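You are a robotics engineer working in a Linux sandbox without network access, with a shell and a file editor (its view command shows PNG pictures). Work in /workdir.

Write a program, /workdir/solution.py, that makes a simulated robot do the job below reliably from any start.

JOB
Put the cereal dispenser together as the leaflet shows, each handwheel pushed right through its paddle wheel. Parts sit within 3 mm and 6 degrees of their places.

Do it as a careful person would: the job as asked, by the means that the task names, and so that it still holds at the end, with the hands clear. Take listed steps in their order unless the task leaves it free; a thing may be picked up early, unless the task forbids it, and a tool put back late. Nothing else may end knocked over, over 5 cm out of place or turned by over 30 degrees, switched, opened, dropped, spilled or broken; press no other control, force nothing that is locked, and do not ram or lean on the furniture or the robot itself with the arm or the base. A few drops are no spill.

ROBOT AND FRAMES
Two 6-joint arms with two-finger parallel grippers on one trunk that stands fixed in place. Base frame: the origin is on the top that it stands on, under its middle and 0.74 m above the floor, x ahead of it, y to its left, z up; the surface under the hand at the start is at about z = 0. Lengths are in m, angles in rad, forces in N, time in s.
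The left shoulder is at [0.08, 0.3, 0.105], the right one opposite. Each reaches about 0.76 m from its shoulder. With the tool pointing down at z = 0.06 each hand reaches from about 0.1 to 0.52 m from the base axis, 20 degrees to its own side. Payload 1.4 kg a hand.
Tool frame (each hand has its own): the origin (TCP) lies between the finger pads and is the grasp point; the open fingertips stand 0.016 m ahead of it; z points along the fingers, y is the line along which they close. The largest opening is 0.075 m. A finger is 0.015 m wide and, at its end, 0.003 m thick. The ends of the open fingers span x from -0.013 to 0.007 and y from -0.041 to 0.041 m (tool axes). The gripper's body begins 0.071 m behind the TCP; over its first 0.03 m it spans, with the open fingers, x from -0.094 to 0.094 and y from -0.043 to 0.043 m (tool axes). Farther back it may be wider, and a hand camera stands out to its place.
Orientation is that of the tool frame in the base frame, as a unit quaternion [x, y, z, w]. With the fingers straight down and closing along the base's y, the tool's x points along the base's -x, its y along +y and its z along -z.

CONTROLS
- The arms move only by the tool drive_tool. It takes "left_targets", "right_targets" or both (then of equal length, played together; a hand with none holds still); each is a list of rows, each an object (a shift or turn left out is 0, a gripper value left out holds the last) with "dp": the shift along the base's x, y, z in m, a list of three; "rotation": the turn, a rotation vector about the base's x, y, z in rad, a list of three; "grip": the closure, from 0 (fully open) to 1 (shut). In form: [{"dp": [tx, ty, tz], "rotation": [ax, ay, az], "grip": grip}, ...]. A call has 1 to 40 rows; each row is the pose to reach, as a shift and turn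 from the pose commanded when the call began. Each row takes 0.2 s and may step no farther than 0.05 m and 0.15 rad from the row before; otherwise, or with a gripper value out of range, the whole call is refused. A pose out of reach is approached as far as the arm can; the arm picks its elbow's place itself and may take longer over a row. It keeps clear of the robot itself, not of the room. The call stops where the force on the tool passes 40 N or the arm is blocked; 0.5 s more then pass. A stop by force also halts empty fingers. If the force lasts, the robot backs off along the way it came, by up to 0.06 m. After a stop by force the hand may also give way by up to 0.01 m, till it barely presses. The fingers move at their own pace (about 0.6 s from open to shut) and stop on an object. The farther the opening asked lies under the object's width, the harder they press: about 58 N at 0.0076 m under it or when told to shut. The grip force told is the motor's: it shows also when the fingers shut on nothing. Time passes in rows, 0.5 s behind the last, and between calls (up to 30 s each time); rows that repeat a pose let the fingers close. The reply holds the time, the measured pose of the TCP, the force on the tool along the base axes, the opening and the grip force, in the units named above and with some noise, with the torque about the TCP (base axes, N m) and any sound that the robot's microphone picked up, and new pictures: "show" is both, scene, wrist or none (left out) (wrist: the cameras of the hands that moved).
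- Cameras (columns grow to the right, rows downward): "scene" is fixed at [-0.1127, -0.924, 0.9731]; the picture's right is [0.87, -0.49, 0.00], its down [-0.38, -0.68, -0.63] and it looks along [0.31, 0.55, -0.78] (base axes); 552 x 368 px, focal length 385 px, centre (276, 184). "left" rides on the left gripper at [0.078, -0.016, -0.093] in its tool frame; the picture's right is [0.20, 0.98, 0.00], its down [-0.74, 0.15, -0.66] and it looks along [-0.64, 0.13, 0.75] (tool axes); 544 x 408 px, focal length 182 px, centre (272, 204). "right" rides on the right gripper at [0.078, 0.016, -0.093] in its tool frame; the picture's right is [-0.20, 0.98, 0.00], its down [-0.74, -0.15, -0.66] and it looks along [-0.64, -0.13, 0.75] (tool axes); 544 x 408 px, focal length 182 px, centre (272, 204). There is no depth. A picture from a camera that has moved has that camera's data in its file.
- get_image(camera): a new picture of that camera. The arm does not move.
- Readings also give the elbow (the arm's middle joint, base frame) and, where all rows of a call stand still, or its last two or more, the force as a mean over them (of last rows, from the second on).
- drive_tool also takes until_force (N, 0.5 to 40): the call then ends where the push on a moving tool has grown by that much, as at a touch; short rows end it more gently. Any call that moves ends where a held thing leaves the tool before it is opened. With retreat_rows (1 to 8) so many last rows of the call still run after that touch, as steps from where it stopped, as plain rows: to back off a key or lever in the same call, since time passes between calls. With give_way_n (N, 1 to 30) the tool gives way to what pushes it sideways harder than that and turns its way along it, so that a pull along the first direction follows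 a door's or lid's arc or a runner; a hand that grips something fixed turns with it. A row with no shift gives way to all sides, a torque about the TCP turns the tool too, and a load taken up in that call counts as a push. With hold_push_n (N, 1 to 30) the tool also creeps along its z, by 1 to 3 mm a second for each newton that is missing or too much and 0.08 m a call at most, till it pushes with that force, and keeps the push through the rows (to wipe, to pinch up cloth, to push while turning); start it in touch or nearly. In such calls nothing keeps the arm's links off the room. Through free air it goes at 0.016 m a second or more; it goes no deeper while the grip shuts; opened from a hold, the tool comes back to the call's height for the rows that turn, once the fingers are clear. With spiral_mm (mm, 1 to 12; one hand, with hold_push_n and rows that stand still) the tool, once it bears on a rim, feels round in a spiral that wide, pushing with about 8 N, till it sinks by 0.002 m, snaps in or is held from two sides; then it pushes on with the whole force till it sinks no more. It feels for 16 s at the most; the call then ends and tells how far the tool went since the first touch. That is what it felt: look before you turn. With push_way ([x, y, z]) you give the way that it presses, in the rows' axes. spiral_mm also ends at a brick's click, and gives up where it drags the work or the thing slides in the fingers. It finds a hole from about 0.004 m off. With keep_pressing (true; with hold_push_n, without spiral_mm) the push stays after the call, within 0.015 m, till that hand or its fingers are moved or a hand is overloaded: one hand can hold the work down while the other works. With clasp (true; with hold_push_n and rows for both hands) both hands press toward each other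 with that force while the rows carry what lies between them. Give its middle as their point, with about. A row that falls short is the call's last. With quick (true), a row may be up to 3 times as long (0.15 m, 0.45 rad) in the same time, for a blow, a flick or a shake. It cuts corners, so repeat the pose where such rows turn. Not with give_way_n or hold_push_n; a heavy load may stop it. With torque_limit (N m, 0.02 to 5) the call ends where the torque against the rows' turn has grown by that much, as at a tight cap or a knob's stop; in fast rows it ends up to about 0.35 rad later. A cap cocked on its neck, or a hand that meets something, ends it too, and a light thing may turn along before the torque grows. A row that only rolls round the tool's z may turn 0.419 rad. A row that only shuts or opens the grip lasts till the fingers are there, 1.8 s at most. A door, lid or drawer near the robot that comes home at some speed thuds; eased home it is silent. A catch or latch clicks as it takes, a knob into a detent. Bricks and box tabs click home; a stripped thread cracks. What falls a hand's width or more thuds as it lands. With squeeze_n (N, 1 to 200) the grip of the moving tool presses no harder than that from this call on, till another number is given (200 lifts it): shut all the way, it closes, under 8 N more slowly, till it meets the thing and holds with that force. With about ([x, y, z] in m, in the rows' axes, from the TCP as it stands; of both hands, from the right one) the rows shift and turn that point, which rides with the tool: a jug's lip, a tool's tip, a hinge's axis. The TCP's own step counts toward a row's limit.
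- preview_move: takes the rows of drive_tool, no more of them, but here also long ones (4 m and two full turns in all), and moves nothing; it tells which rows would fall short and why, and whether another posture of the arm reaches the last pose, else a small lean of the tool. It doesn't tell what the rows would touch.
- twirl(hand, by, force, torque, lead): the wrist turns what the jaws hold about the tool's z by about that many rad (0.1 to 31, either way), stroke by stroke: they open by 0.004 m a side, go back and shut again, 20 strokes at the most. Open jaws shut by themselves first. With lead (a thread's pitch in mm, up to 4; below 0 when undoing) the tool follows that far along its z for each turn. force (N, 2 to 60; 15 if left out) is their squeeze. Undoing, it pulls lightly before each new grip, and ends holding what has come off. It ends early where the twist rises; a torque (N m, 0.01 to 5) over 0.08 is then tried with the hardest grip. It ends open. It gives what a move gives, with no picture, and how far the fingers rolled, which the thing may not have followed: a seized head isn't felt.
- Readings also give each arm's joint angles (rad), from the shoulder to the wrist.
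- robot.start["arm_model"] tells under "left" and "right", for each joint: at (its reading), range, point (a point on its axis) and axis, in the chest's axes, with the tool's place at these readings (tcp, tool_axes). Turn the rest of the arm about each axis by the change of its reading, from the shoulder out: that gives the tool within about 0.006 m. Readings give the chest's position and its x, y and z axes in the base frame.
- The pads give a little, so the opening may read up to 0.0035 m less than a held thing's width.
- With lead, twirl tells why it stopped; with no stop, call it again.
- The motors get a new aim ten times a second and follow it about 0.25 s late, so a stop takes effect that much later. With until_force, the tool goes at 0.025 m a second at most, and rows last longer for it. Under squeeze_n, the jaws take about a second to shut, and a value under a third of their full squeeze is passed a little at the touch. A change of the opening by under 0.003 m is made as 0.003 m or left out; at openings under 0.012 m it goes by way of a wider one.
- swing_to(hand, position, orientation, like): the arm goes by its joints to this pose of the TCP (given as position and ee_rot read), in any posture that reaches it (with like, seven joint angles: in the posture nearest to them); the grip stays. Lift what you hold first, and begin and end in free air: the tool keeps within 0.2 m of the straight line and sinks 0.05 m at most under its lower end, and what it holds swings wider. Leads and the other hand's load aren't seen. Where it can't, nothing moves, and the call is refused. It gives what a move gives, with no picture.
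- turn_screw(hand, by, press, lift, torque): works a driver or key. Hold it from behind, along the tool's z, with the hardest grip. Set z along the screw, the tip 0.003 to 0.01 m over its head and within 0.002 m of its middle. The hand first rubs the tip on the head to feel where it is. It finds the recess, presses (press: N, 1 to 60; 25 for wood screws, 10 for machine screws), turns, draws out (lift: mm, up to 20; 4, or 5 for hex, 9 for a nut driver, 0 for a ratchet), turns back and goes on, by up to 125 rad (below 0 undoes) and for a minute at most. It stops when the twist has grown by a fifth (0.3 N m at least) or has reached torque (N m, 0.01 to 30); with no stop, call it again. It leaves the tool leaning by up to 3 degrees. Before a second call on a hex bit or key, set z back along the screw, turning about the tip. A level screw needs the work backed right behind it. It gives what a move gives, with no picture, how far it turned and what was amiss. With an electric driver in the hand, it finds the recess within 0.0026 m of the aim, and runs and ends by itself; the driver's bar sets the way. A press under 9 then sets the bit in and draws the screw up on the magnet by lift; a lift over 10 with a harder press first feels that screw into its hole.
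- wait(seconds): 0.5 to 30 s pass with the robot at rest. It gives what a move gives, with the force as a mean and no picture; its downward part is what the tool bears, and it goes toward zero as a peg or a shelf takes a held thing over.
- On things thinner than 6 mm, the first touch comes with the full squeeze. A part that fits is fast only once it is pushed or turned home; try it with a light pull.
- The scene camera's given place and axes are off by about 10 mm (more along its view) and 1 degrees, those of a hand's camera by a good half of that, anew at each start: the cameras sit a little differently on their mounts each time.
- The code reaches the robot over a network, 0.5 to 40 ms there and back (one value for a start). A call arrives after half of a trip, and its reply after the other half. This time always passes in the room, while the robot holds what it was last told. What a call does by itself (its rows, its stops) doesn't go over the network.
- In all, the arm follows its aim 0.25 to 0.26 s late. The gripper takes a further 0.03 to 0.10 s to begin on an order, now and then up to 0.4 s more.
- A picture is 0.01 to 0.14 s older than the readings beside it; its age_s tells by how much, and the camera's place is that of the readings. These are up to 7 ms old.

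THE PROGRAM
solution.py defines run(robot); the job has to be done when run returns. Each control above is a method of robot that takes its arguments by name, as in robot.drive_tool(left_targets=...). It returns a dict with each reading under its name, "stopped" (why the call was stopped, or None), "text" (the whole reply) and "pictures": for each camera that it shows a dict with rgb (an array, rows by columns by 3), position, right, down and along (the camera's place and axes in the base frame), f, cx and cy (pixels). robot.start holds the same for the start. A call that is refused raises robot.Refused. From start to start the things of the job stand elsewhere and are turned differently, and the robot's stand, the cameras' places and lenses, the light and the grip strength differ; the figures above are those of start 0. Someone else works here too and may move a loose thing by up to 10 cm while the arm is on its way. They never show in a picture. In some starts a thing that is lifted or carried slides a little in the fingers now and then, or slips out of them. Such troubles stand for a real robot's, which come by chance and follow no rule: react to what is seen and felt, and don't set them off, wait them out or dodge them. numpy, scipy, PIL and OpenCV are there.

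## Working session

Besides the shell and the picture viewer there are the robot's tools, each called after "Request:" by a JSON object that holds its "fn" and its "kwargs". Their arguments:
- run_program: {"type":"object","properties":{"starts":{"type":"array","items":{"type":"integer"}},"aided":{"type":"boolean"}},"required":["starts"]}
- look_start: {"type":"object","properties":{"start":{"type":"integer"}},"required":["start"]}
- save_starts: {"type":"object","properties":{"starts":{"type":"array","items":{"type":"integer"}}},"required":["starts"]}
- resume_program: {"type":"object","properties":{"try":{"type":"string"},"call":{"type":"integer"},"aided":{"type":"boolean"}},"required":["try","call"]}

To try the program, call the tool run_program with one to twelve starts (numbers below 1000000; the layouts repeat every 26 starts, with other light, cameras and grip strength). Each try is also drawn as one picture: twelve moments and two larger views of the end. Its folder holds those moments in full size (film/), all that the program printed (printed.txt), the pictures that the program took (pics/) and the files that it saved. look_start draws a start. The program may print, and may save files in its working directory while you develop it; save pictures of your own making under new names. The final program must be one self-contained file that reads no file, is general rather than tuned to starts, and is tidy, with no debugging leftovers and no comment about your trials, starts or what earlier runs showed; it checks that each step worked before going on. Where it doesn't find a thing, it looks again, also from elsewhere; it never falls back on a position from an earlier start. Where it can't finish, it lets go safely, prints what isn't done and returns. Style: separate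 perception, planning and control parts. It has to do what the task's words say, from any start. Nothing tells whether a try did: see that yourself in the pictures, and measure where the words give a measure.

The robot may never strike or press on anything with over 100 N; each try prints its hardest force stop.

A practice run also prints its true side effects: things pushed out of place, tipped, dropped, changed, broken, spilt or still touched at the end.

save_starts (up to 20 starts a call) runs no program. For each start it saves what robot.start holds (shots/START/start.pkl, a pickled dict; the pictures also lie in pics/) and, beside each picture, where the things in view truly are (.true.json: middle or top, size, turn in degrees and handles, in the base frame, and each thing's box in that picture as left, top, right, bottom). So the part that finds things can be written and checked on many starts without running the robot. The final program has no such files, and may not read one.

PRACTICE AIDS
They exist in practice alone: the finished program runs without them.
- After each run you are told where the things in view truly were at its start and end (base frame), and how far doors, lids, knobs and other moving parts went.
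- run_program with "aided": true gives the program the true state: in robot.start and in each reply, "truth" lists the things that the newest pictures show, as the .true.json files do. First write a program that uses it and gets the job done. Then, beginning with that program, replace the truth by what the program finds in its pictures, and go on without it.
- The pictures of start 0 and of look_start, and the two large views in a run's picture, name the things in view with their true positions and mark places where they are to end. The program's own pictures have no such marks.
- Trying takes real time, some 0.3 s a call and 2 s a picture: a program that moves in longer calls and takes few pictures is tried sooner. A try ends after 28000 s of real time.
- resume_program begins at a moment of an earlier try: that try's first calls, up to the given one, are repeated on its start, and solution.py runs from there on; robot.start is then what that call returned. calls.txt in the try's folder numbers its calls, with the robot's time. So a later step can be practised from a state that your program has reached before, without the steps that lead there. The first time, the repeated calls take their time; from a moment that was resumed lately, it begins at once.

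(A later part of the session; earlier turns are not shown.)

```bash
cd /workdir; cat src/p_job.py; sed -n 195,533p src/k_plan.py
```

```text
# ======================================================================================
# The job: looking round, moving one part after the other, and coping with troubles
# ======================================================================================

SURVEY = {"left": (-55, -10), "right": (65, 25, -25, -70)}
WHOLE_TABLE = np.mgrid[0.08:0.5:0.05, -0.85:0.36:0.05, 0.02:1].reshape(3, -1).T
MOST_STEPS, MOST_IMPASSES, DOUBTFUL = 70, 3, 0.95


def overview(hand, azimuth):
    """A tool pose near the shoulder from which the camera sees much of the table."""
    return tool_pose(hand, posture(hand, azimuth * DEG, np.array(0.17), np.array(0.205), 20 * DEG))


class Job:
    def __init__(self, robot):
        self.world = World(robot.start)
        self.eyes = Eyes(robot, self.world)
        self.hands = {name: Hand(robot, self.world, self.eyes, name) for name in SIDES}
        self.planner, self.shaken, self.impasses = None, [], 0
        for camera in ("scene", "left", "right"):
            self.eyes.study(camera, robot.start["pictures"][camera])

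    def survey(self):
        for hand in self.hands.values():
            hand.rise()
        for name, azimuths in SURVEY.items():
            for k, azimuth in enumerate(azimuths):
                self.hands[name].go(overview(name, azimuth), WIDEST * (1 - k % 2 * 0.6))
                self.hands[name].look()
            self.hands[name].park()
        self.eyes.look("scene")
        self.search()
        self.world.drop_spares()
        self.world.rests = [(part.pose() @ at(0, 28, -7), (16, 7, 10)) for part in self.world.known() if "handwheel" in part.name]
        self.planner = Planner(self.world)

    def look_from(self, candidates, visited, watched=()):
        """Looks from the first of the lookouts that a hand gets to."""
        for _, name, pose in candidates[:3]:
            visited.append((name, pose))
            with suppress(Trouble):
                self.hands[other(name)].park()
                self.hands[name].go(pose, WIDEST)
                return self.hands[name].look(watched).fits
        return {}

    def search(self):
        """Looks from one place after another for the parts whose places are not known."""
        visited = []
        for count in range(1, 15):
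            if not self.world.missing():
                break
            nearness = [np.exp(-(norm((WHOLE_TABLE - part.middle())[:, :2]) / (0.06 if part.known else 0.12)) ** 2)
                        for part in self.world.missing() if part.pose()[:2, 3].any()]
            odds = sum(near / (near.sum() + 0.1) for near in nearness) + np.full(len(WHOLE_TABLE), 0.25 / len(WHOLE_TABLE))
            self.look_from(lookouts(self.world, WHOLE_TABLE, odds, visited), visited)
            if count % 4 == 0:
                self.eyes.look("scene")

    def inspect(self, seats, visited):
        """Looks at seated parts from where they show best. Tells which of them showed."""
        parts = [seat.part for seat in seats]
        near = lookouts(self.world, np.array([part.middle() for part in parts]), np.ones(len(parts)), visited)[:40]
        shown = lambda entry: entry[0] * np.minimum(self.eyes.would_show(*entry[1:], parts), 120).sum()
        return set(self.look_from(sorted(near, key=shown, reverse=True), visited, parts))

    def verify(self, seat, shown):
        """Looks at a seated part from one side after another, and reopens the seat if two views show it to be off."""
        part, visited, good, bad, absent = seat.part, [], 0, 0, 0
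        for looks_left in range(4, -1, -1):
            if shown:
                off = seat.fault() > DOUBTFUL
                good, bad = good + (not off), bad + off
            if bad > 1 or good >= seat.views + bad or not looks_left:
                break
            part.belied = False
            shown = part in self.inspect([seat], visited)
            absent += part.belied
        part.suspect, seat.sound = False, bad <= min(good, 1)
        if not shown and max(part.misses, absent) > 2:
            self.world.lose(part)
            raise Change(f"the {part.name} is not in its place")
        if not seat.sound and part.times_moved < MOST_MOVES:
            part.unseat()
            raise Change(f"the {part.name} does not sit right")

    def bed_in(self, seat):
        """Pushes a part to and fro, so that an edge that has stayed on a rail drops off it. Tells whether it then showed."""
        shown = False
        for lengthwise in (False, True, False):
            for name, path in self.planner.nudges(seat, lengthwise)[:1]:
                with suppress(Trouble):
                    self.hands[other(name)].park()
                    shown = self.hands[name].nudge(seat, path)
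        return shown

    def carry_out(self, move):
        hand, part, hold = self.hands[move.put.hand], move.part, move.take
        self.hands[other(hand.name)].park()
        try:
            if not part.held():
                hand.take(part, move.take)
            hold = move.put
            put = move.put if part is self.planner.stand else self.planner.as_held(move)
            if put is None:
                raise Trouble(f"the {part.name} cannot be put there as it is held")
            part.relabel(put.tool @ part.local, put.place.pose)
            shown = hand.put(part, put, move.seat)
        except Trouble as trouble:
            self.world.setbacks.append((hold, trouble.gravity))
            raise
        part.times_moved += 1
        if move.seat:
            if move.seat.shallow:
                self.shaken = [seat for seat in self.planner.seats if "handwheel" in seat.part.name and seat.taken()]
            self.verify(move.seat, self.bed_in(move.seat) if move.seat.railed else shown)
        elif apart(part.pose(), put.place.pose) > 0.03:
            self.world.setbacks.append((move.put, Trouble.gravity))

    def recover(self):
        """After a trouble, finds out whether the hands still have what they held."""
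        for part in self.world.held():
            hand = self.hands[part.parent.hand]
            hand.look([part])
            hand.look([part])
            if hand.is_empty():
                self.world.lose(part)
            elif part is self.planner.stand:
                with suppress(Trouble):
                    hand.let_go(part, None)
        self.eyes.look("scene")

    def push_handwheels(self):
        """Gives the handwheels a last push, as the work above them shakes them outward."""
        while self.shaken:
            seat = self.shaken.pop()
            for name, touch in islice(self.planner.pushes(seat), 1):
                self.hands[other(name)].park()
                self.hands[name].push_again(seat, touch)

    def last_check(self):
        """Looks over the whole dispenser, and again at each part on its outside that seems to have shifted."""
        seats, visited, shown = self.planner.seats, [], set()
        for _ in range(3):
            shown |= self.inspect([seat for seat in seats if seat.part not in shown and seat.part.name != "paddle wheel"] or seats, visited)
        for seat in seats:
            if "lid" in seat.part.name or "handwheel" in seat.part.name:
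                self.verify(seat, seat.part in shown)

    def has_fallen_in(self, seat):
        """Looks whether a part that is nowhere on the table has fallen into its seat."""
        part, visited = seat.part, []
        part.sit(seat.support.part, seat.local, 2 * seat.play)
        if not any(part in self.inspect([seat], visited) for _ in range(3)):
            self.world.lose(part)
        return part.known

    def look_afresh(self, seats):
        """With no move in sight, distrusts what is believed of the loose parts, and most that of the next one."""
        self.impasses += 1
        if self.impasses > MOST_IMPASSES or self.world.held():
            raise DeadEnd(f"the hands find no way to put the {seats[0].part.name} in")
        if self.planner.stand.known and not seats[0].part.known and self.has_fallen_in(seats[0]):
            self.verify(seats[0], self.bed_in(seats[0]) if seats[0].railed else True)
            return
        for seat in seats:
            seat.part.sightings = 0
        self.world.forget(seats[0].part)
        self.eyes.look("scene")

    def step(self):
        """Does the next thing that is to be done. Tells whether there was one."""
        if not self.world.held():
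            self.search()
            for seat in self.planner.seats:
                if seat.part.suspect and seat.taken():
                    self.verify(seat, False)
        if not self.planner.open_seats():
            self.push_handwheels()
            self.last_check()
            return False
        move = self.planner.next_move()
        if move is None:
            self.look_afresh(self.planner.open_seats())
        else:
            self.carry_out(move)
        return True

    def assemble(self):
        self.survey()
        for _ in range(MOST_STEPS):
            try:
                if not self.step():
                    return
            except Trouble as trouble:
                print(f"Trying again, as {trouble}.")
                self.recover()
        raise DeadEnd("too many attempts have failed")

    def finish(self):
        """Lays down what is still held, takes the hands away, has a last look and tells what is not done."""
        for _ in range(3):
            for part in self.world.held():
                move = next(filter(self.planner.has_routes, self.planner.lay_down(part)), None)
                if move:
                    with suppress(Trouble):
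                        self.carry_out(move)
        for hand in self.hands.values():
            with suppress(Trouble):
                hand.park()
        if self.planner is None:
            print("Not done: nothing has been put together.")
            return
        with suppress(Trouble):
            self.hands["left"].go(overview("left", -70), WIDEST)
            self.hands["left"].look()
        undone = [seat.part.name for seat in self.planner.seats if not (seat.taken() and seat.sound)]
        print(f"Not done, or not in its place: {', '.join(undone)}." if undone else "The dispenser is put together.")


def run(robot):
    job = Job(robot)
    try:
        job.assemble()
    except (DeadEnd, Trouble) as reason:
        print(f"Stopping, as {reason}.")
    finally:
        job.finish()
    """Taking a part and putting it on its seat or, with none, on the table, where the onward hold takes it again."""

    def __init__(self, part, take, put, seat=None, onward=None):
        self.part, self.take, self.put, self.seat, self.onward = part, take, put, seat, onward
        self.cost = take.cost + put.cost


PARKED = {"left": posture("left", 65 * DEG, np.array(0.25), np.array(0.23), 25 * DEG),
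          "right": posture("right", -95 * DEG, np.array(0.3), np.array(0.23), 25 * DEG)}
SITES = frame(np.mgrid[0.28:0.345:0.015, -0.34:-0.11:0.02, 0:1].reshape(3, -1, 1).transpose(1, 2, 0),
              rot_z(np.array([-98, -90, -82]) * DEG)).reshape(-1, 4, 4)
LOOKOUTS = np.array([  # distance from the shoulder's axis, height, pitch
    (140, 180, 15), (200, 200, 20), (280, 190, 10), (360, 190, 10), (250, 300, 40), (350, 300, 35), (280, 380, 60)]) * [MM, MM, DEG]
TABLE_SPOTS = np.mgrid[0.1:0.45:0.02, -0.8:0.38:0.02, 0:1].reshape(3, -1, 1).transpose(1, 2, 0)
UNREACHABLE, MOST_MOVES, SPACING = 12.0, 4, 0.016


def other(hand):
    return "left" if hand == "right" else "right"


def present_body(world, hand, opening=0.0):
    """An arm, with what it holds, in the room as it is now."""
    tool, idle = world.tools[hand], world.tools[other(hand)]
    room = Room(world.layout(), world.rests + arm_boxes(idle.hand, idle.joints()))
    load = [carry(part.local, part.kind.skin) for part in world.known() if part.parent is tool]
    return Body(tool, room, max(opening, tool.opening), *load)


class Planner:
    def __init__(self, world):
        self.world, self.seats = world, leaflet_seats(world)
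        self.stand = self.seats[0].support.part
        self.site = self.reviewed = None

    def open_seats(self):
        return [seat for seat in self.seats if not seat.taken()]

    def room(self, layout, hand):
        return Room(layout, self.world.rests + arm_boxes(other(hand), PARKED[other(hand)]))

    def holds(self, part, place, layout, taking, grasps=None):
        """For each hand, the best hold for each grasp."""
        return {hand: holds(self.world, hand, part, place, self.room({**layout, part: place.pose}, hand),
                            list(part.kind.grasps_at(place.pose) if grasps is None else grasps[hand]), taking) for hand in SIDES}

    def source(self, part, layout):
        """Where a part is. One that hangs in its seat has to come out by the seat's way, and the stand is not lifted."""
        if part is self.stand:
            return Place(layout[part], 0 * UP)
        for seat in self.seats:
            place = seat.place()
            if seat.part.kind is part.kind and seat.support.taken() and apart(place.pose, layout[part]) < seat.depth + 0.02:
                return Place(layout[part], place.way, place.supports)
        return Place(layout[part])

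    def present_hold(self, part):
        """How a part is held now, in the form in which holds are planned."""
        grasp = Grasp(inverse(part.local), part.grasp.width, part.grasp.opening, margins=0.4)
        hold = Hold(part.parent.hand, grasp, Place(part.pose()), part.parent.pose(), 0 * UP, 0.0)
        return {hold.hand: {grasp: hold}, other(hold.hand): {}}

    def as_held(self, move):
        """The hold at the end of a move, now that the part is in the fingers, or None if it is not possible."""
        place = move.seat.place() if move.seat else move.put.place
        puts = self.holds(move.part, place, self.world.layout(), False, self.present_hold(move.part))
        return next(iter(puts[move.put.hand].values()), None)

    def pushes(self, seat):
        """The hands and tool poses with which a seated handwheel can be pushed, the best first."""
        layout, outward, ranked = self.world.layout(), seat.direction(), []
        tools = seat.pose() @ at(0, KNOB_FACE + 5) @ turned(Rotation.random(3000, np.random.default_rng(0)).as_matrix()) @ at(z=-10)
        tools = tools[(tools[:, :3, 2] @ outward < 0) & (tools[:, 2, 2] < -0.1)]
        for hand, tool in self.world.tools.items():
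            body = Body(tool, self.room({p: pose for p, pose in layout.items() if p is not seat.part}, hand), PUSH_OPENING)
            touches = touching(hand, seat, tools)
            q = joints_for(hand, np.stack([shifted(touches, gap * outward) for gap in (0, STAND_OFF / 2, STAND_OFF)]))
            spare, gap = body.spare(q).min(0), body.clearance(q.reshape(-1, 6), seat.place().supports).reshape(3, -1).min(0)
            costs = 2 * ramp(spare, 0.25, LEAST_ROOM) ** 2 + 3 * ramp(gap, 0.025, LEAST_GAP) ** 2 + tools[:, :3, 2] @ outward + 0.05 * q[0, :, 5] ** 2
< truncated lines 311-336 >
...= self.holds(part, goal, layout, False, takes)
            return [Move(part, takes[hand][grasp], put, seat) for hand in SIDES for grasp, put in puts[hand].items()]
        puts = self.holds(part, goal, layout, False)
        takes = self.holds(part, self.source(part, layout), layout, True, puts)
        moves = [Move(part, take, puts[hand][grasp], seat) for hand in SIDES for grasp, take in takes[hand].items()]
        return sorted(moves, key=lambda move: move.cost)

    def layout_before(self, seat, layout, site=None):
        """How things will stand when it is this seat's turn."""
        earlier = self.seats[:self.seats.index(seat)]
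        moved = {} if site is None else {self.stand: site}
        return {**layout, **moved, **{s.part: s.pose(site) for s in earlier if site is not None or not s.taken()}}

    def spots(self, part, layout, keep_free):
        """Poses in which the part can lie on the table, and a cost for how near they are to other things.

        Parts that are left out of the layout could be cleared away, at a cost.
        """
        kind = part.kind
        lies = kind.lies[:1] + [kind.nearest_lie(part.pose())] * int(kind.tipped(part.pose()))
        step = (10 if kind.radius > 0.1 else 22.5) * DEG
        poses = np.concatenate([frame(TABLE_SPOTS, rot_z(kind.headings(lie, step))).reshape(-1, 4, 4) @ lie for lie in lies])
        fixed = [box for hand in SIDES for box in arm_boxes(hand, PARKED[hand])]
        room = Room({p: pose for p, pose in layout.items() if p is not part}, self.world.rests + fixed + keep_free)
        gaps = room.floor_gaps(carry(poses, kind.skin)).min(1)
        poses, costs = poses[gaps > SPACING], 2.5 * ramp(gaps[gaps > SPACING], 0.06, SPACING) ** 2
        for p, pose in self.world.layout().items():
            if p not in layout and p is not part:
                costs += 2 * (Room({p: pose}, []).floor_gaps(carry(poses, kind.skin)).min(1) < SPACING + 0.01)
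        return poses, costs

    def keep_free(self, part):
        """The table around the stand, where no part is to be set down; tall ones keep farther off."""
        margin = 45 if part.kind.middle[2] > 0.05 else 5
        here, site = self.stand.pose(), self.seats[0].support.pose(self.site)
        return [(here @ at(z=10), (145, 67, 10)), (site @ at(0, -margin, 10), (140 + margin, 62 + 2 * margin, 10))]

    def rough_costs(self, part, poses, partners, taking):
        """The least cost at each pose, by reach alone, of a hold together with its partner at the other end."""
        best = np.full(len(poses), np.inf)
        for hand, paired in partners.items():
            grasps = sorted(paired, key=lambda grasp: paired[grasp].cost)[:10]
            near = np.flatnonzero(norm((poses[:, :3, 3] - arm_root(hand))[:, :2]) < 0.62)
            for rows in np.array_split(near, len(near) // 200 + 1) if grasps and len(near) else []:
                costs = reaches(self.world, hand, part.kind, Place(poses[rows]), grasps, taking)[1].min(-1)
                best[rows] = np.minimum(best[rows], (costs + [paired[g].cost for g in grasps]).min(-1))
        return best

    def set_aside(self, seat, layout, keep_free=()):
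        """Moves that lay a part on the table where it can be taken to its seat from, the best first."""
        part = seat.part
        if part.times_moved >= MOST_MOVES and not part.held():
            return []
        source = Place(part.pose()) if part.held() else self.source(part, layout)
        takes = self.present_hold(part) if part.held() else self.holds(part, source, layout, True)
        later = self.layout_before(seat, layout, self.site)
        finals = self.holds(part, seat.place(self.site), later, False)
        poses, costs = self.spots(part, layout, self.keep_free(part) + list(keep_free))
        costs += 2 * apart(poses, source.pose) + 2 * apart(poses, seat.pose(self.site))
        costs[(apart(poses, source.pose) < 0.03) & (angle_between(poses, source.pose) < 15 * DEG) & (not part.held())] = np.inf
        totals = costs + self.rough_costs(part, poses, takes, False)
        totals[np.isfinite(totals)] += self.rough_costs(part, poses[np.isfinite(totals)], finals, True)
        moves = []
        for _ in range(120):
            k = np.argmin(totals) if len(totals) else None
            if k is None or totals[k] > min([move.cost + 0.3 for move in moves], default=1e9):
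                break
            totals[(apart(poses, poses[k]) < 0.03) & (angle_between(poses, poses[k]) < 12 * DEG)] += 0.5
            totals[k], spot = np.inf, Place(poses[k])
            again = self.holds(part, spot, later, True, finals)
            onward = min((Move(part, hold, finals[hand][grasp]) for hand in SIDES for grasp, hold in again[hand].items()),
                         key=lambda move: move.cost, default=None)
            for hand, puts in self.holds(part, spot, layout, False, takes).items() if onward else []:
                for grasp, put in puts.items():
                    moves.append(Move(part, takes[hand][grasp], put, onward=onward.take))
                    moves[-1].cost += onward.cost + costs[k]
        return sorted(moves, key=lambda move: move.cost)

    def lay_down(self, part):
        """Moves that only get a held part safely onto the table."""
        layout, takes = self.world.layout(), self.present_hold(part)
        poses, costs = self.spots(part, layout, [])
        costs += 3 * apart(poses, part.pose()) + self.rough_costs(part, poses, takes, False)
        for pose in poses[np.argsort(costs)[:40]]:
            for hand, puts in self.holds(part, Place(pose), layout, False, takes).items():
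                yield from (Move(part, takes[hand][grasp], put) for grasp, put in puts.items())

    def site_cost(self, site, takers, bound=np.inf):
        """How awkward the rest of the job is with the stand at this site; a part may have to change hands first."""
        total = 0.0
        for seat in self.open_seats()[::-1]:
            if total < bound:
                found = self.holds(seat.part, seat.place(site), self.layout_before(seat, {}, site), False)
                total += min([hold.cost + 6 * max(hold.cost - 1.2, 0) + 2.5 * (hand not in takers[seat])
                              for hand in SIDES for hold in found[hand].values()] + [UNREACHABLE])
        return total

    def in_the_way(self, site, layout):
        """The seats whose parts lie where the stand would pass on its way to the site."""
        sweep = Room({}, [(blend(self.stand.pose(), site, share) @ at(z=10), (140, 62, 10)) for share in (0.3, 0.65, 1.0)], fixed=False)
        return [seat for seat in self.open_seats() if seat.part in layout
                and sweep.gaps(carry(layout[seat.part], seat.part.kind.skin) * [1, 1, 0]).min() < 0.012]

    def choose_site(self, layout):
        """Where the stand should be for the hands to work on it with ease, or None if it may as well stay."""
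        here = self.stand.pose()
        takers = {seat: [hand for hand, found in self.holds(seat.part, Place(seat.part.pose()), {}, True).items() if found]
                  for seat in self.open_seats()}
        least, best = self.site_cost(here, takers) - 2.5, None
        sites = SITES[Room({}, self.world.rests).floor_gaps(carry(SITES, self.stand.kind.skin)).min(1) > 0.012]
        efforts = [20 * apart(site, here) + 6 * angle_between(site, here) + 2 * len(self.in_the_way(site, layout)) for site in sites]
        for k in np.argsort(efforts)[:60]:
            cost = efforts[k] + self.site_cost(sites[k], takers, least - efforts[k] - 1)
            if cost < least - 1:
                least, best = cost + 0.7, sites[k]
        return best

    def shift_stand(self, layout):
        """Moves that bring the stand to a handy site, or clear its way there."""
        here = self.stand.pose()
        is_at = lambda pose: pose is not None and apart(here, pose) < 0.015 and angle_between(here, pose) < 5 * DEG
        if self.stand.times_moved >= MOST_MOVES:
            self.site = None
        elif not is_at(self.reviewed):
            self.reviewed, self.site = here, self.choose_site(layout)
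        if self.site is not None and not is_at(self.site):
            blockers, slide = self.in_the_way(self.site, layout), Place(self.site, 0 * UP)
            for seat in blockers:
                yield from self.set_aside(seat, layout)[:3]
            if blockers:
                yield from self.make_way(self.set_aside(blockers[0], self.bare(blockers[0].part)))
            else:
                yield from self.direct(self.stand, slide, layout)[:4]
                yield from self.make_way(self.direct(self.stand, slide, self.bare(self.stand)))
            self.reviewed = None
        self.site = None

    def bare(self, part):
        """The layout without the loose parts but this one."""
        loose = [seat.part for seat in self.open_seats() if seat.part is not part]
        return {p: pose for p, pose in self.world.layout().items() if p not in loose}

    def hinders(self, other, move):
        """Whether a loose part keeps a move from being made."""
        layout = {**self.bare(move.part), other: other.pose()}
        gap = Room({other: other.pose()}, []).floor_gaps(carry(move.put.place.pose, move.part.kind.skin)).min()
        return (move.onward and gap < SPACING + 0.002) or not all(
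            holds(self.world, hold.hand, move.part, hold.place, self.room({**layout, move.part: hold.place.pose}, hold.hand),
                  [hold.grasp], hold is not move.put) for hold in (move.take, move.put, move.onward) if hold)

    def make_way(self, wanted):
        """Moves that clear away what hinders one of the wanted moves, the one that is least hindered first."""
        layout = self.world.layout()
        hindered = [([seat for seat in self.open_seats() if seat.part in layout and seat.part is not move.part
                      and self.hinders(seat.part, move)], move) for move in wanted[:10]]
        for seats, move in sorted(hindered, key=lambda entry: len(entry[0]) + 9 * (not entry[0]))[:3]:
            half = np.abs(move.part.kind.skin).max(0) / MM + 60
            for seat in seats:
                yield from self.set_aside(seat, layout, [(hold.place.pose, half) for hold in (move.take, move.put)])[:2]

    def will_be_blocked(self, seat, layout):
        """Whether the growing dispenser would keep the hands from a part that is needed later."""
        later = self.layout_before(seat, layout)
        if self.direct(seat.part, seat.place(), later):
            return False
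        takes = self.holds(seat.part, self.source(seat.part, layout), later, True)
        return min([hold.cost for hand in SIDES for hold in takes[hand].values()], default=UNREACHABLE) > 3.5

    def moves(self):
        """What could be moved next, the best first."""
        layout, seats = self.world.layout(), self.open_seats()
        first = seats[0]
        for seat in seats:
            if seat.part.held():
                if seat is first and self.stand.known and not seat.upset():
                    yield from (move for move in self.direct(seat.part, seat.place(), layout, seat) if move.put.cost < 5)
                yield from self.set_aside(seat, layout)[:8]
                yield from self.lay_down(seat.part)
                return
        if not (first.part.known and self.stand.known):
            return
        yield from self.shift_stand(layout)
        for seat in seats[1:]:
            if seat.part.known and self.will_be_blocked(seat, layout):
                yield from self.set_aside(seat, layout)[:3]
        direct = self.direct(first.part, first.place(), layout, first)
        yield from (move for move in direct if move.cost < 6)
        yield from sorted(self.set_aside(first, layout) + direct, key=lambda move: move.cost + 2 * (move.seat is None))[:8]
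        bare = self.bare(first.part)
        yield from self.make_way(self.direct(first.part, first.place(), bare, first))
        yield from self.make_way(self.set_aside(first, bare))

    def has_routes(self, move):
        part, tool, layout = move.part, self.world.tools[move.put.hand], self.world.layout()
        joints = lambda hold, shift: joints_for(tool.hand, shifted(hold.tool, shift))
        goal, rounds = joints(move.put, move.put.place.way), 3 if move.seat else 1
        if part.held():
            return Route(present_body(self.world, tool.hand), tool.joints(), goal).find() is not None
        empty = Body(tool, self.room(layout, tool.hand), move.take.grasp.opening)
        laden = Body(tool, self.room({p: pose for p, pose in layout.items() if p is not part}, tool.hand), move.take.grasp.width,
                     carry(inverse(move.take.tool) @ move.take.place.pose, part.kind.skin))
        return ((part is self.stand or Route(laden, joints(move.take, move.take.place.way), goal).find(rounds) is not None)
                and Route(empty, PARKED[tool.hand], joints(move.take, move.take.back)).find(rounds=1) is not None)

    def next_move(self):
        """The best move that the arms find their way for; with none at the usual margins, narrower ones are tried."""
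        for self.world.caution in (1.0, 0.45):
            for move in filter(self.has_routes, islice(self.moves(), 40)):
                return move
        return None


def showing(world, hand, poses, points):
    """How well, from 0 to 1, each of some points shows to a hand's camera past the open fingers, from each tool pose."""
    mount, balls = world.cameras[hand].local, gripper_balls(hand, WIDEST)[:FINGER_COUNT + 11]
    seen, centres = carry(inverse(poses @ mount), points), carry(inverse(mount), balls[:, :3])
    hidden = np.any(unit(seen) @ unit(centres).T > np.cos((balls[:, 3] + 6 * MM) / norm(centres)), -1)
    return ramp(unit(seen)[..., 2], 0.6, 0.85) * np.minimum(0.25 / norm(seen), 1) * ~hidden


def lookouts(world, points, weights, visited):
    """Hands and tool poses from which to look at weighted points, the best first; what has been looked at counts less."""
    ranked = []
    for hand, pose in visited:
        weights = weights * (1 - 0.8 * showing(world, hand, pose, points))
    for hand, tool in world.tools.items():
        body = Body(tool, Room(world.layout(), arm_boxes(other(hand), PARKED[other(hand)])), WIDEST)
        q = np.concatenate([posture(hand, azimuth * DEG, *LOOKOUTS.T) for azimuth in range(-110, 111, 15)])
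        q = np.concatenate([q + [0, 0, 0, 0, lean, roll] for lean, roll in ((0, 0), (0, -1.2), (0, 1.2), (-0.5, 0), (0.5, 0))])
        poses = tool_pose(hand, q[(tool.spare(q) > 0.1) & (body.clearance(q) > 0.03)])
        merits = showing(world, hand, poses, points) ** 2 @ weights
        for earlier_hand, earlier in visited:
            merits *= ramp(apart(poses @ world.cameras[hand].local, earlier @ world.cameras[earlier_hand].local), -0.02, 0.2)
        ranked += [(merit, hand, pose) for merit, pose in zip(merits, poses)]
    return sorted(ranked, key=lambda entry: -entry[0])
```

```bash
cd /workdir; sed -n 1,135p src/e_fit.py; cat src/f_world.py
```

```text
# ======================================================================================
# Perception: pictures and the fitting of shapes to their edges
# ======================================================================================

class View:
    """A picture with its lens, how well each pixel matches each of the parts' colours, and its edges."""

    MARGIN = 64

    def __init__(self, picture):
        self.rgb = np.asarray(picture["rgb"], np.float32)
        self.f, self.centre = picture["f"], np.array([picture["cx"], picture["cy"]]) - 0.5
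        self.size = np.array(self.rgb.shape[1::-1])
        axes = np.c_[picture["right"], picture["down"], picture["along"]]
        self.told_pose = frame(picture["position"], Rotation.from_matrix(axes).as_matrix())
        self.image = cv2.GaussianBlur(self.rgb, (0, 0), 0.6)
        self.logs = np.log(cv2.GaussianBlur(self.rgb, (0, 0), 0.9) + 8)
        self.colours = self.match_colours()
        self.cover_with(np.full(self.rgb.shape[:2], 9.0, np.float32))

    def cover_with(self, depths):
        """Takes the depth of the robot in each pixel; its own gripper is at zero."""
        self.cover, self.free = depths, (depths > 0).astype(np.float32)
        self.fields = {}

    def match_colours(self):
        r, g, b = cv2.split(self.logs)
        blue, light = b - r, (r + g + b) / 3
        top = ((blue > 0.15) & (blue < 0.65) & (g > r) & (g < b + 0.03) & (light > 4.2))[::3, ::3]
        top_blue, top_light = (float(np.median(m[::3, ::3][top])) for m in (blue, light)) if top.sum() > 300 else (0.35, 4.9)
        vivid = ramp(r - np.minimum(g, b), 0.45, 0.75)
        yellowish = ramp((g - b) / np.maximum(r - b, 0.1), 0.2, 0.4)
        neutral = ramp(blue / top_blue, 0.75, 0.45) * ramp(np.maximum(r, g) - b, 0.4, 0.25)
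        grey = ramp(np.maximum(np.maximum(r, g), b) - np.minimum(np.minimum(r, g), b), 0.5, 0.35)
        return {"red": vivid * (1 - yellowish),
                "orange": np.maximum(ramp(r - b, 0.7, 1.0), ramp(r - g, 0.24, 0.36) * ramp(r - b, 0.4, 0.55)) * yellowish,
                "green": ramp(g - np.maximum(r, b), 0.15, 0.35),
                "black": ramp(light - top_light, -0.45, -0.75) * grey,
                "finger": ramp(light - top_light, 0.0, -0.5) * grey,
                "white": neutral * ramp(light - top_light, -0.75, -0.35),
                "steel": neutral,
                "haze": ramp(blue / top_blue, 0.95, 0.7) * ramp(light - top_light, -0.6, -0.3) * grey}

    def field(self, colour):
        """A padded, blurred map of edge directions (as doubled angles) and of the slope of a colour."""
        if "edges" not in self.fields:
            dx, dy = (cv2.Sobel(self.logs, cv2.CV_32F, *d, scale=0.125) for d in ((1, 0), (0, 1)))
            xx, xy, yy = (cv2.transform(m, np.ones((1, 3))) for m in (dx * dx, dx * dy, dy * dy))
            self.fields["edges"] = [m / (xx + yy + 2.5e-4) * self.free for m in (xx - yy, 2 * xy)]
        if colour not in self.fields:
            slopes = [cv2.Sobel(self.colours[colour], cv2.CV_32F, *d, scale=-0.6) * self.free for d in ((1, 0), (0, 1))]
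            stack = cv2.GaussianBlur(cv2.merge(self.fields["edges"] + slopes), (0, 0), 1.4)
            self.fields[colour] = cv2.copyMakeBorder(stack, *[self.MARGIN] * 4, cv2.BORDER_CONSTANT)
        return self.fields[colour]

    def pixels(self, points):
        return self.f * points[..., :2] / np.maximum(points[..., 2:], 1e-3) + self.centre

    def rays(self, pixels):
        slopes = (np.asarray(pixels, float) - self.centre) / self.f
        return np.concatenate([slopes, np.ones_like(slopes[..., :1])], -1)

    @staticmethod
    def sample(image, pixels):
        grid = pixels.astype(np.float32).reshape(len(pixels), -1, 2)
        values = cv2.remap(image, grid, None, cv2.INTER_LINEAR, borderMode=cv2.BORDER_REPLICATE)
        return values if pixels.ndim == 3 else values[:, 0]

    def shows(self, points):
        pixels = self.pixels(points)
        inside = (points[:, 2] > 0.02) & np.all((pixels > 2) & (pixels < self.size - 3), axis=1)
        columns, rows = np.round(pixels[inside]).astype(int).T
        inside[inside] = points[inside, 2] < self.cover[rows, columns]
        return inside

    def paint(self, image, triangles, value):
        """Fills triangles that are given in the camera's axes."""
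        for corners in self.pixels(triangles[triangles[..., 2].min(1) > 0.01]):
            cv2.fillConvexPoly(image, np.round(corners).astype(np.int32), value)


class Screen:
    """Tells which points, in the camera's axes, lie behind a shape. A clear one veils other things from within, too."""

    def __init__(self, shape, pose, own=False):
        corners = carry(pose, shape.triangles)
        crossed = np.cross(corners[:, [1, 2, 0]], corners[:, [2, 0, 1]])
        volume = np.einsum("ij,ij->i", crossed[:, 0], corners[:, 0])
        facing = (np.abs(volume) if shape.clear and not own else -volume) > 1e-12
        self.weights = (crossed[facing] / volume[facing, None, None]).transpose(1, 2, 0).astype(np.float32)
        self.middle = corners.reshape(-1, 3).mean(0)
        self.radius = norm(corners.reshape(-1, 3) - self.middle).max()

    def hides(self, points, slack=0.7 * MM):
        hidden, distance = np.zeros(len(points), bool), norm(points)
        near = (points @ self.middle / distance) ** 2 > self.middle @ self.middle - self.radius ** 2
        if near.any() and self.weights.size:
            a, b, c = (points[near] * (1 - slack / distance[near, None])).astype(np.float32) @ self.weights
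            hidden[near] = np.any((np.minimum(np.minimum(a, b), c) >= 0) & (a + b + c > 1), axis=1)
        return hidden


class Contour:
    """Points along the edges of a shape that the camera should see, with the edges found near them."""

    SPACING = 3.0

    def __init__(self, view, shape, pose, screens, most=260):
        self.view, self.shape = view, shape
        a, b = carry(pose, shape.edges[:, 0]), carry(pose, shape.edges[:, 1])
        left, right = (shape.edges[:, k] @ pose[:3, :3].T for k in (2, 3))
        facing = np.stack([np.sum(n * (a + b), 1) for n in (left, right)])
        outline = facing.prod(0) < 0
        wanted = (outline | ((facing.min(0) < 0) & ~shape.outline_only)) & (np.maximum(a[:, 2], b[:, 2]) > 0.02)
        ends = [np.clip(view.pixels(p), -150, view.size + 150) for p in (a, b)]
        length = norm(ends[0] - ends[1]) * wanted
        spacing = max(self.SPACING, length.sum() / (2.5 * most))
        steps = np.where(length > 0.25 * spacing, np.maximum(np.round(length / spacing), 1), 0).astype(int)
        edge = np.repeat(np.arange(len(a)), steps)
        share = (np.arange(len(edge)) - np.repeat(np.cumsum(steps) - steps, steps) + 0.5) / steps[edge]
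        points = a[edge] + share[:, None] * (b - a)[edge]
        own = Screen(shape, pose, own=True)
        unhidden = ~own.hides(points)
        keep = unhidden & view.shows(points)
        plane = np.cross(a, b)
        plane *= np.where(np.sum(plane * (left + right), 1) < 0, -1, 1)[:, None]
        normals = unit(plane[edge, :2])
        both = left + right
        crest = unit(np.where(outline[:, None], plane, both))
        bevels = shape.bevels[:len(a)]
        rounding = bevels[:, None] * (crest - both / np.maximum(1 + np.sum(left * right, 1), 0.3)[:, None])
        step_out = np.c_[normals, np.zeros(len(edge))] * points[:, 2:] / view.f
        for screen in screens:


# ======================================================================================
# Perception: what is believed about the arms, the cameras and the parts (a Kalman filter)
# ======================================================================================

class Belief:
    """The joint covariance of the errors of everything that is estimated."""

    def __init__(self):
        self.covariance, self.members = np.zeros((0, 0)), []

    def enrol(self, member, deviations):
        start = len(self.covariance)
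        self.covariance = np.pad(self.covariance, (0, len(deviations)))
        self.members.append(member)
        slots = slice(start, len(self.covariance))
        self.covariance[slots, slots] = np.diag(deviations ** 2)
        return slots

    def change(self, slots, mapping, added):
        self.covariance[slots] = mapping @ self.covariance[slots]
        self.covariance[:, slots] = self.covariance[:, slots] @ mapping.T
        self.covariance[slots, slots] += added

    def doubt(self, twists, floor):
        return twists @ self.covariance @ twists.T + np.diag(floor ** 2)

    def learn(self, twists, fit, floor):
        weights, pull = fit.likelihood()
        gain = self.covariance @ twists.T @ np.linalg.inv(np.eye(6) + weights @ self.doubt(twists, floor))
        self.covariance -= gain @ weights @ twists @ self.covariance
        self.covariance = (self.covariance + self.covariance.T) / 2
        change = gain @ pull
        for member in self.members:
            member.correct(change[member.slots])


class Node:
    """A pose that is estimated relative to its parent, or to the robot's base if it has none."""

    def __init__(self, belief, parent, local, deviations):
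        self.belief, self.parent, self.local = belief, parent, local
        self.slots = belief.enrol(self, deviations)

    def pose(self):
        return self.local if self.parent is None else self.parent.pose() @ self.local

    def twists(self):
        """The twist of this pose, in its own axes, for each of the belief's errors."""
        if self.parent is None:
            out = np.zeros((6, len(self.belief.covariance)))
        else:
            out = adjoint(inverse(self.local)) @ self.parent.twists()
        out[:, self.slots] += np.eye(6)
        return out

    def correct(self, change):
        self.local = nudged(self.local, change)

    def looseness(self, deviations):
        """The covariance of a doubt given in the parent's axes; what a tool holds turns about the fingers."""
        back = inverse(self.local)
        root = adjoint(back if isinstance(self.parent, Tool) else turned(back[:3, :3])) * deviations
        return root @ root.T

    def loosen(self, deviations, kept=1.0):
        self.belief.change(self.slots, kept * np.eye(6), self.looseness(deviations))

    def put(self, parent, local, deviations):
        self.parent, self.local = parent, local
        self.loosen(deviations, kept=0.0)


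class Tool:
    """Where a tool truly is: its joints read wrong by a fixed part and by one that changes with posture."""

    FIXED = np.array([1.5, 1.5, 1.5, 1.8, 1.8, 2.5]) * DEG
    CHANGING = np.array([0.2, 0.3, 0.3, 0.35, 0.35, 0.35]) * DEG

    def __init__(self, belief, hand, q, opening):
        self.belief, self.hand, self.q, self.opening = belief, hand, q, opening
        self.errors = np.zeros(12)
        self.slots = belief.enrol(self, np.r_[self.FIXED, self.CHANGING])

    def misreading(self):
        return self.errors[:6] + self.errors[6:]

    def joints(self):
        return self.q + self.misreading()

    def pose(self):
        return tool_pose(self.hand, self.joints())

    def spare(self, q):
        """The joints' room in a true posture; their stops go by the readings."""
        return joint_room(q - self.misreading())

    def twists(self):
        out = np.zeros((6, len(self.belief.covariance)))
        out[:, self.slots] = np.tile(jacobian(self.hand, self.joints(), self.pose()), 2)
        return out

    def correct(self, change):
        self.errors += change

    def moved(self, q, opening):
        kept = np.exp(-min(0.02, 4 * norm(q - self.q)) - norm(q - self.q) / 1.2)
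        self.errors[6:] *= kept
        changing = slice(self.slots.start + 6, self.slots.stop)
        self.belief.change(changing, kept * np.eye(6), np.diag(self.CHANGING ** 2 * (1 - kept ** 2)))
        self.q, self.opening = q, opening


class Part(Node):
    """A part of the dispenser. Its parent is the tool that holds it or the part that it sits on."""

    def __init__(self, belief, name, kind):
        super().__init__(belief, None, at(), np.zeros(6))
        self.name, self.kind, self.known = name, kind, False
        self.misses = self.sightings = self.credit = self.holes_seen = self.times_moved = 0
        self.grasp = self.home = None
        self.fallen = self.belied = self.suspect = False

    def held(self):
        return isinstance(self.parent, Tool)

    def seated(self):
        return isinstance(self.parent, Part)

    def middle(self):
        return carry(self.pose(), self.kind.middle)

    def lay(self, pose, shift, turn):
        """Believes the part to lie on the table, within that many millimetres and degrees."""
        self.put(None, pose, spread((shift, shift, 0.3), (0.3, 0.3, turn)))
        self.known, self.misses = True, 0

    def sit(self, support, home, play):
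        """Believes the part to sit in its place on another one, which may have shifted a little as it went in."""
        self.put(support, home, play)
        self.home, self.known, self.misses = home, True, 0
        support.loosen(spread((1, 1, 0), (0, 0, 0.3)))

    def tip(self, edge):
        """Allows for a seated part having been pushed along its y, and tipped over an edge that runs along its x."""
        twist = adjoint(edge)[:, 3] * 2.5 * DEG
        self.loosen(spread((0.7, 1.5, 0), (0, 0, 0.7)))
        self.belief.change(self.slots, np.eye(6), np.outer(twist, twist))

    def settle(self):
        """Believes a seated part to stand upright again. Tells how far it was tipped."""
        error, level = offset(self.home, self.local), np.array([1.0, 1, 0, 0, 0, 1])
        self.local = nudged(self.home, level * error)
        self.belief.change(self.slots, np.diag(level), np.diag(spread(0.3, 0.2) ** 2))
        return norm(error[3:5])

    def unseat(self):
        """Believes the part to hang loosely where it is."""
        self.put(None, self.pose(), spread(2, 2))

    def relabel(self, pose, wanted):
        """Takes that one of its alike orientations which brings the pose nearest to the wanted one."""
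        self.turn_axes(self.kind.symmetries[np.argmin(angle_between(pose @ self.kind.symmetries, wanted))])

    def turn_axes(self, turn):
        self.local = self.local @ turn
        self.belief.change(self.slots, adjoint(inverse(turn)), 0.0)

    def overlaps(self, other):
        points = carry(inverse(other.pose()) @ self.pose(), self.kind.skin)
        low, high = other.kind.skin.min(0) + 4 * MM, other.kind.skin.max(0) - 4 * MM
        return np.mean(np.all((points > low - [0, 0, 0.01]) & (points < high), 1)) > 0.12


def joints_read(reply, hand):
    """The posture as the motors read it; the tool's pose tells it more steadily than the joints' angles."""
    return joints_for(hand, frame(reply[hand + "_position"], Rotation.from_quat(reply[hand + "_ee_rot"]).as_matrix()))


TABLE_LOW, TABLE_HIGH = np.array([-0.06, -0.92]), np.array([0.6, 0.41])
LEAFLET_X, LEAFLET_Y, SPARE_HOPPERS = 0.47, -0.25, 2


def open_table(spots, margin=0.0):
    """Whether places on the table are clear of the robot's trunk and, by the margin, of where the leaflet stands."""
    behind = (spots[..., 0] > LEAFLET_X - margin) & (spots[..., 1] > LEAFLET_Y)
    return np.all((spots > TABLE_LOW) & (spots < TABLE_HIGH), -1) & (norm(spots) > 0.07) & ~behind


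class World:
    """Everything that is believed. At first it has room for more hoppers than there are, as they are easily mistaken."""

    def __init__(self, start):
        self.belief = Belief()
        self.tools = {hand: Tool(self.belief, hand, joints_read(start, hand), start[hand + "_finger_gap"]) for hand in SIDES}
        self.cameras = {"scene": Node(self.belief, None, View(start["pictures"]["scene"]).told_pose, spread((9, 9, 15), 1.0))}
        for hand, tool in self.tools.items():
            mount = inverse(tool.pose()) @ View(start["pictures"][hand]).told_pose
            self.cameras[hand] = Node(self.belief, tool, mount, spread((4.5, 4.5, 7), 0.55))
        chute, paddle, hopper = chute_kind(), paddle_kind(), hopper_kind()
        kinds = [("stand", stand_kind()), ("tray", tray_kind()), ("bridge", bridge_kind())]
        for colour in ("orange", "green"):
            kinds += [("chute", chute), ("paddle wheel", paddle), ("hopper", hopper),
                      (colour + " handwheel", handwheel_kind(colour)), (colour + " lid", lid_kind(colour))]
        self.parts = [Part(self.belief, name, kind) for name, kind in kinds + SPARE_HOPPERS * [("hopper", hopper)]]
        self.rests, self.setbacks, self.bare_spots, self.caution = [], [], [], 1.0

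    def note(self, reply):
        for hand, tool in self.tools.items():
            tool.moved(joints_read(reply, hand), reply[hand + "_finger_gap"])

    def named(self, name):
        return [part for part in self.parts if part.name == name]

    def known(self):
        return [part for part in self.parts if part.known]

    def held(self):
        return [part for part in self.parts if part.held()]

    def bears(self, part):
        return any(other.parent is part for other in self.parts)

    def has_room(self, part):
        """Whether a part on the table would be clear of the other parts where it is believed to lie."""
        others = [other for other in self.known() if other is not part and not other.held() and not other.misses]
        return not any(part.overlaps(other) or other.overlaps(part) for other in others)

    def lose(self, part):
        """Believes a part to have fallen from where it was, with all that it bore."""
        for other in self.parts:
            if other.parent is part:
                self.lose(other)
        part.put(None, part.pose(), spread(50, 30))
        part.known, part.fallen = False, True

    def hear_fall(self):
        """What has landed with a thud may have been one of the towers on the bridge, or may have struck one."""
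        for part in self.named("chute") + self.named("hopper"):
            part.suspect |= part.seated()

    def forget(self, part):
        """Notes that a hand's camera has not found a part where it was believed to lie."""
        part.known = False
        self.bare_spots.append((part.kind, part.pose()))

    def drop_phantoms(self):
        """A hopper cannot stand in the leaflet, and of two alike parts that seem to lie in one place one has yet to be found."""
        for part in self.named("hopper"):
            if part.known and part.parent is None and not open_table(part.middle()[:2], -0.015):
                self.forget(part)
        for pair in combinations([part for part in self.known() if part.parent is None], 2):
            if pair[0].kind is pair[1].kind and norm(pair[0].middle() - pair[1].middle()) < 0.6 * pair[0].kind.radius:
                min(pair, key=lambda part: part.credit).known = False

    def best_hoppers(self):
        """The two likeliest; one that seems to stand right at the leaflet may be no more than the lines printed on it."""
        merit = lambda part: part.credit * part.known * (1 if open_table(part.middle()[:2], 0.035) else 0.1)
        return sorted(self.named("hopper"), key=merit, reverse=True)[:2]

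    def drop_spares(self):
        self.parts = [part for part in self.parts if part.name != "hopper" or part in self.best_hoppers()]

    def missing(self):
        """The parts whose places are not known for sure."""
        parts = [part for part in self.parts if part.name != "hopper"] + self.best_hoppers()
        return [part for part in parts if not part.known or part.misses and part.parent is None or part.sightings < 1 + part.kind.shape.clear]

    def layout(self):
        return {part: part.pose() for part in self.known() if not part.held()}
```

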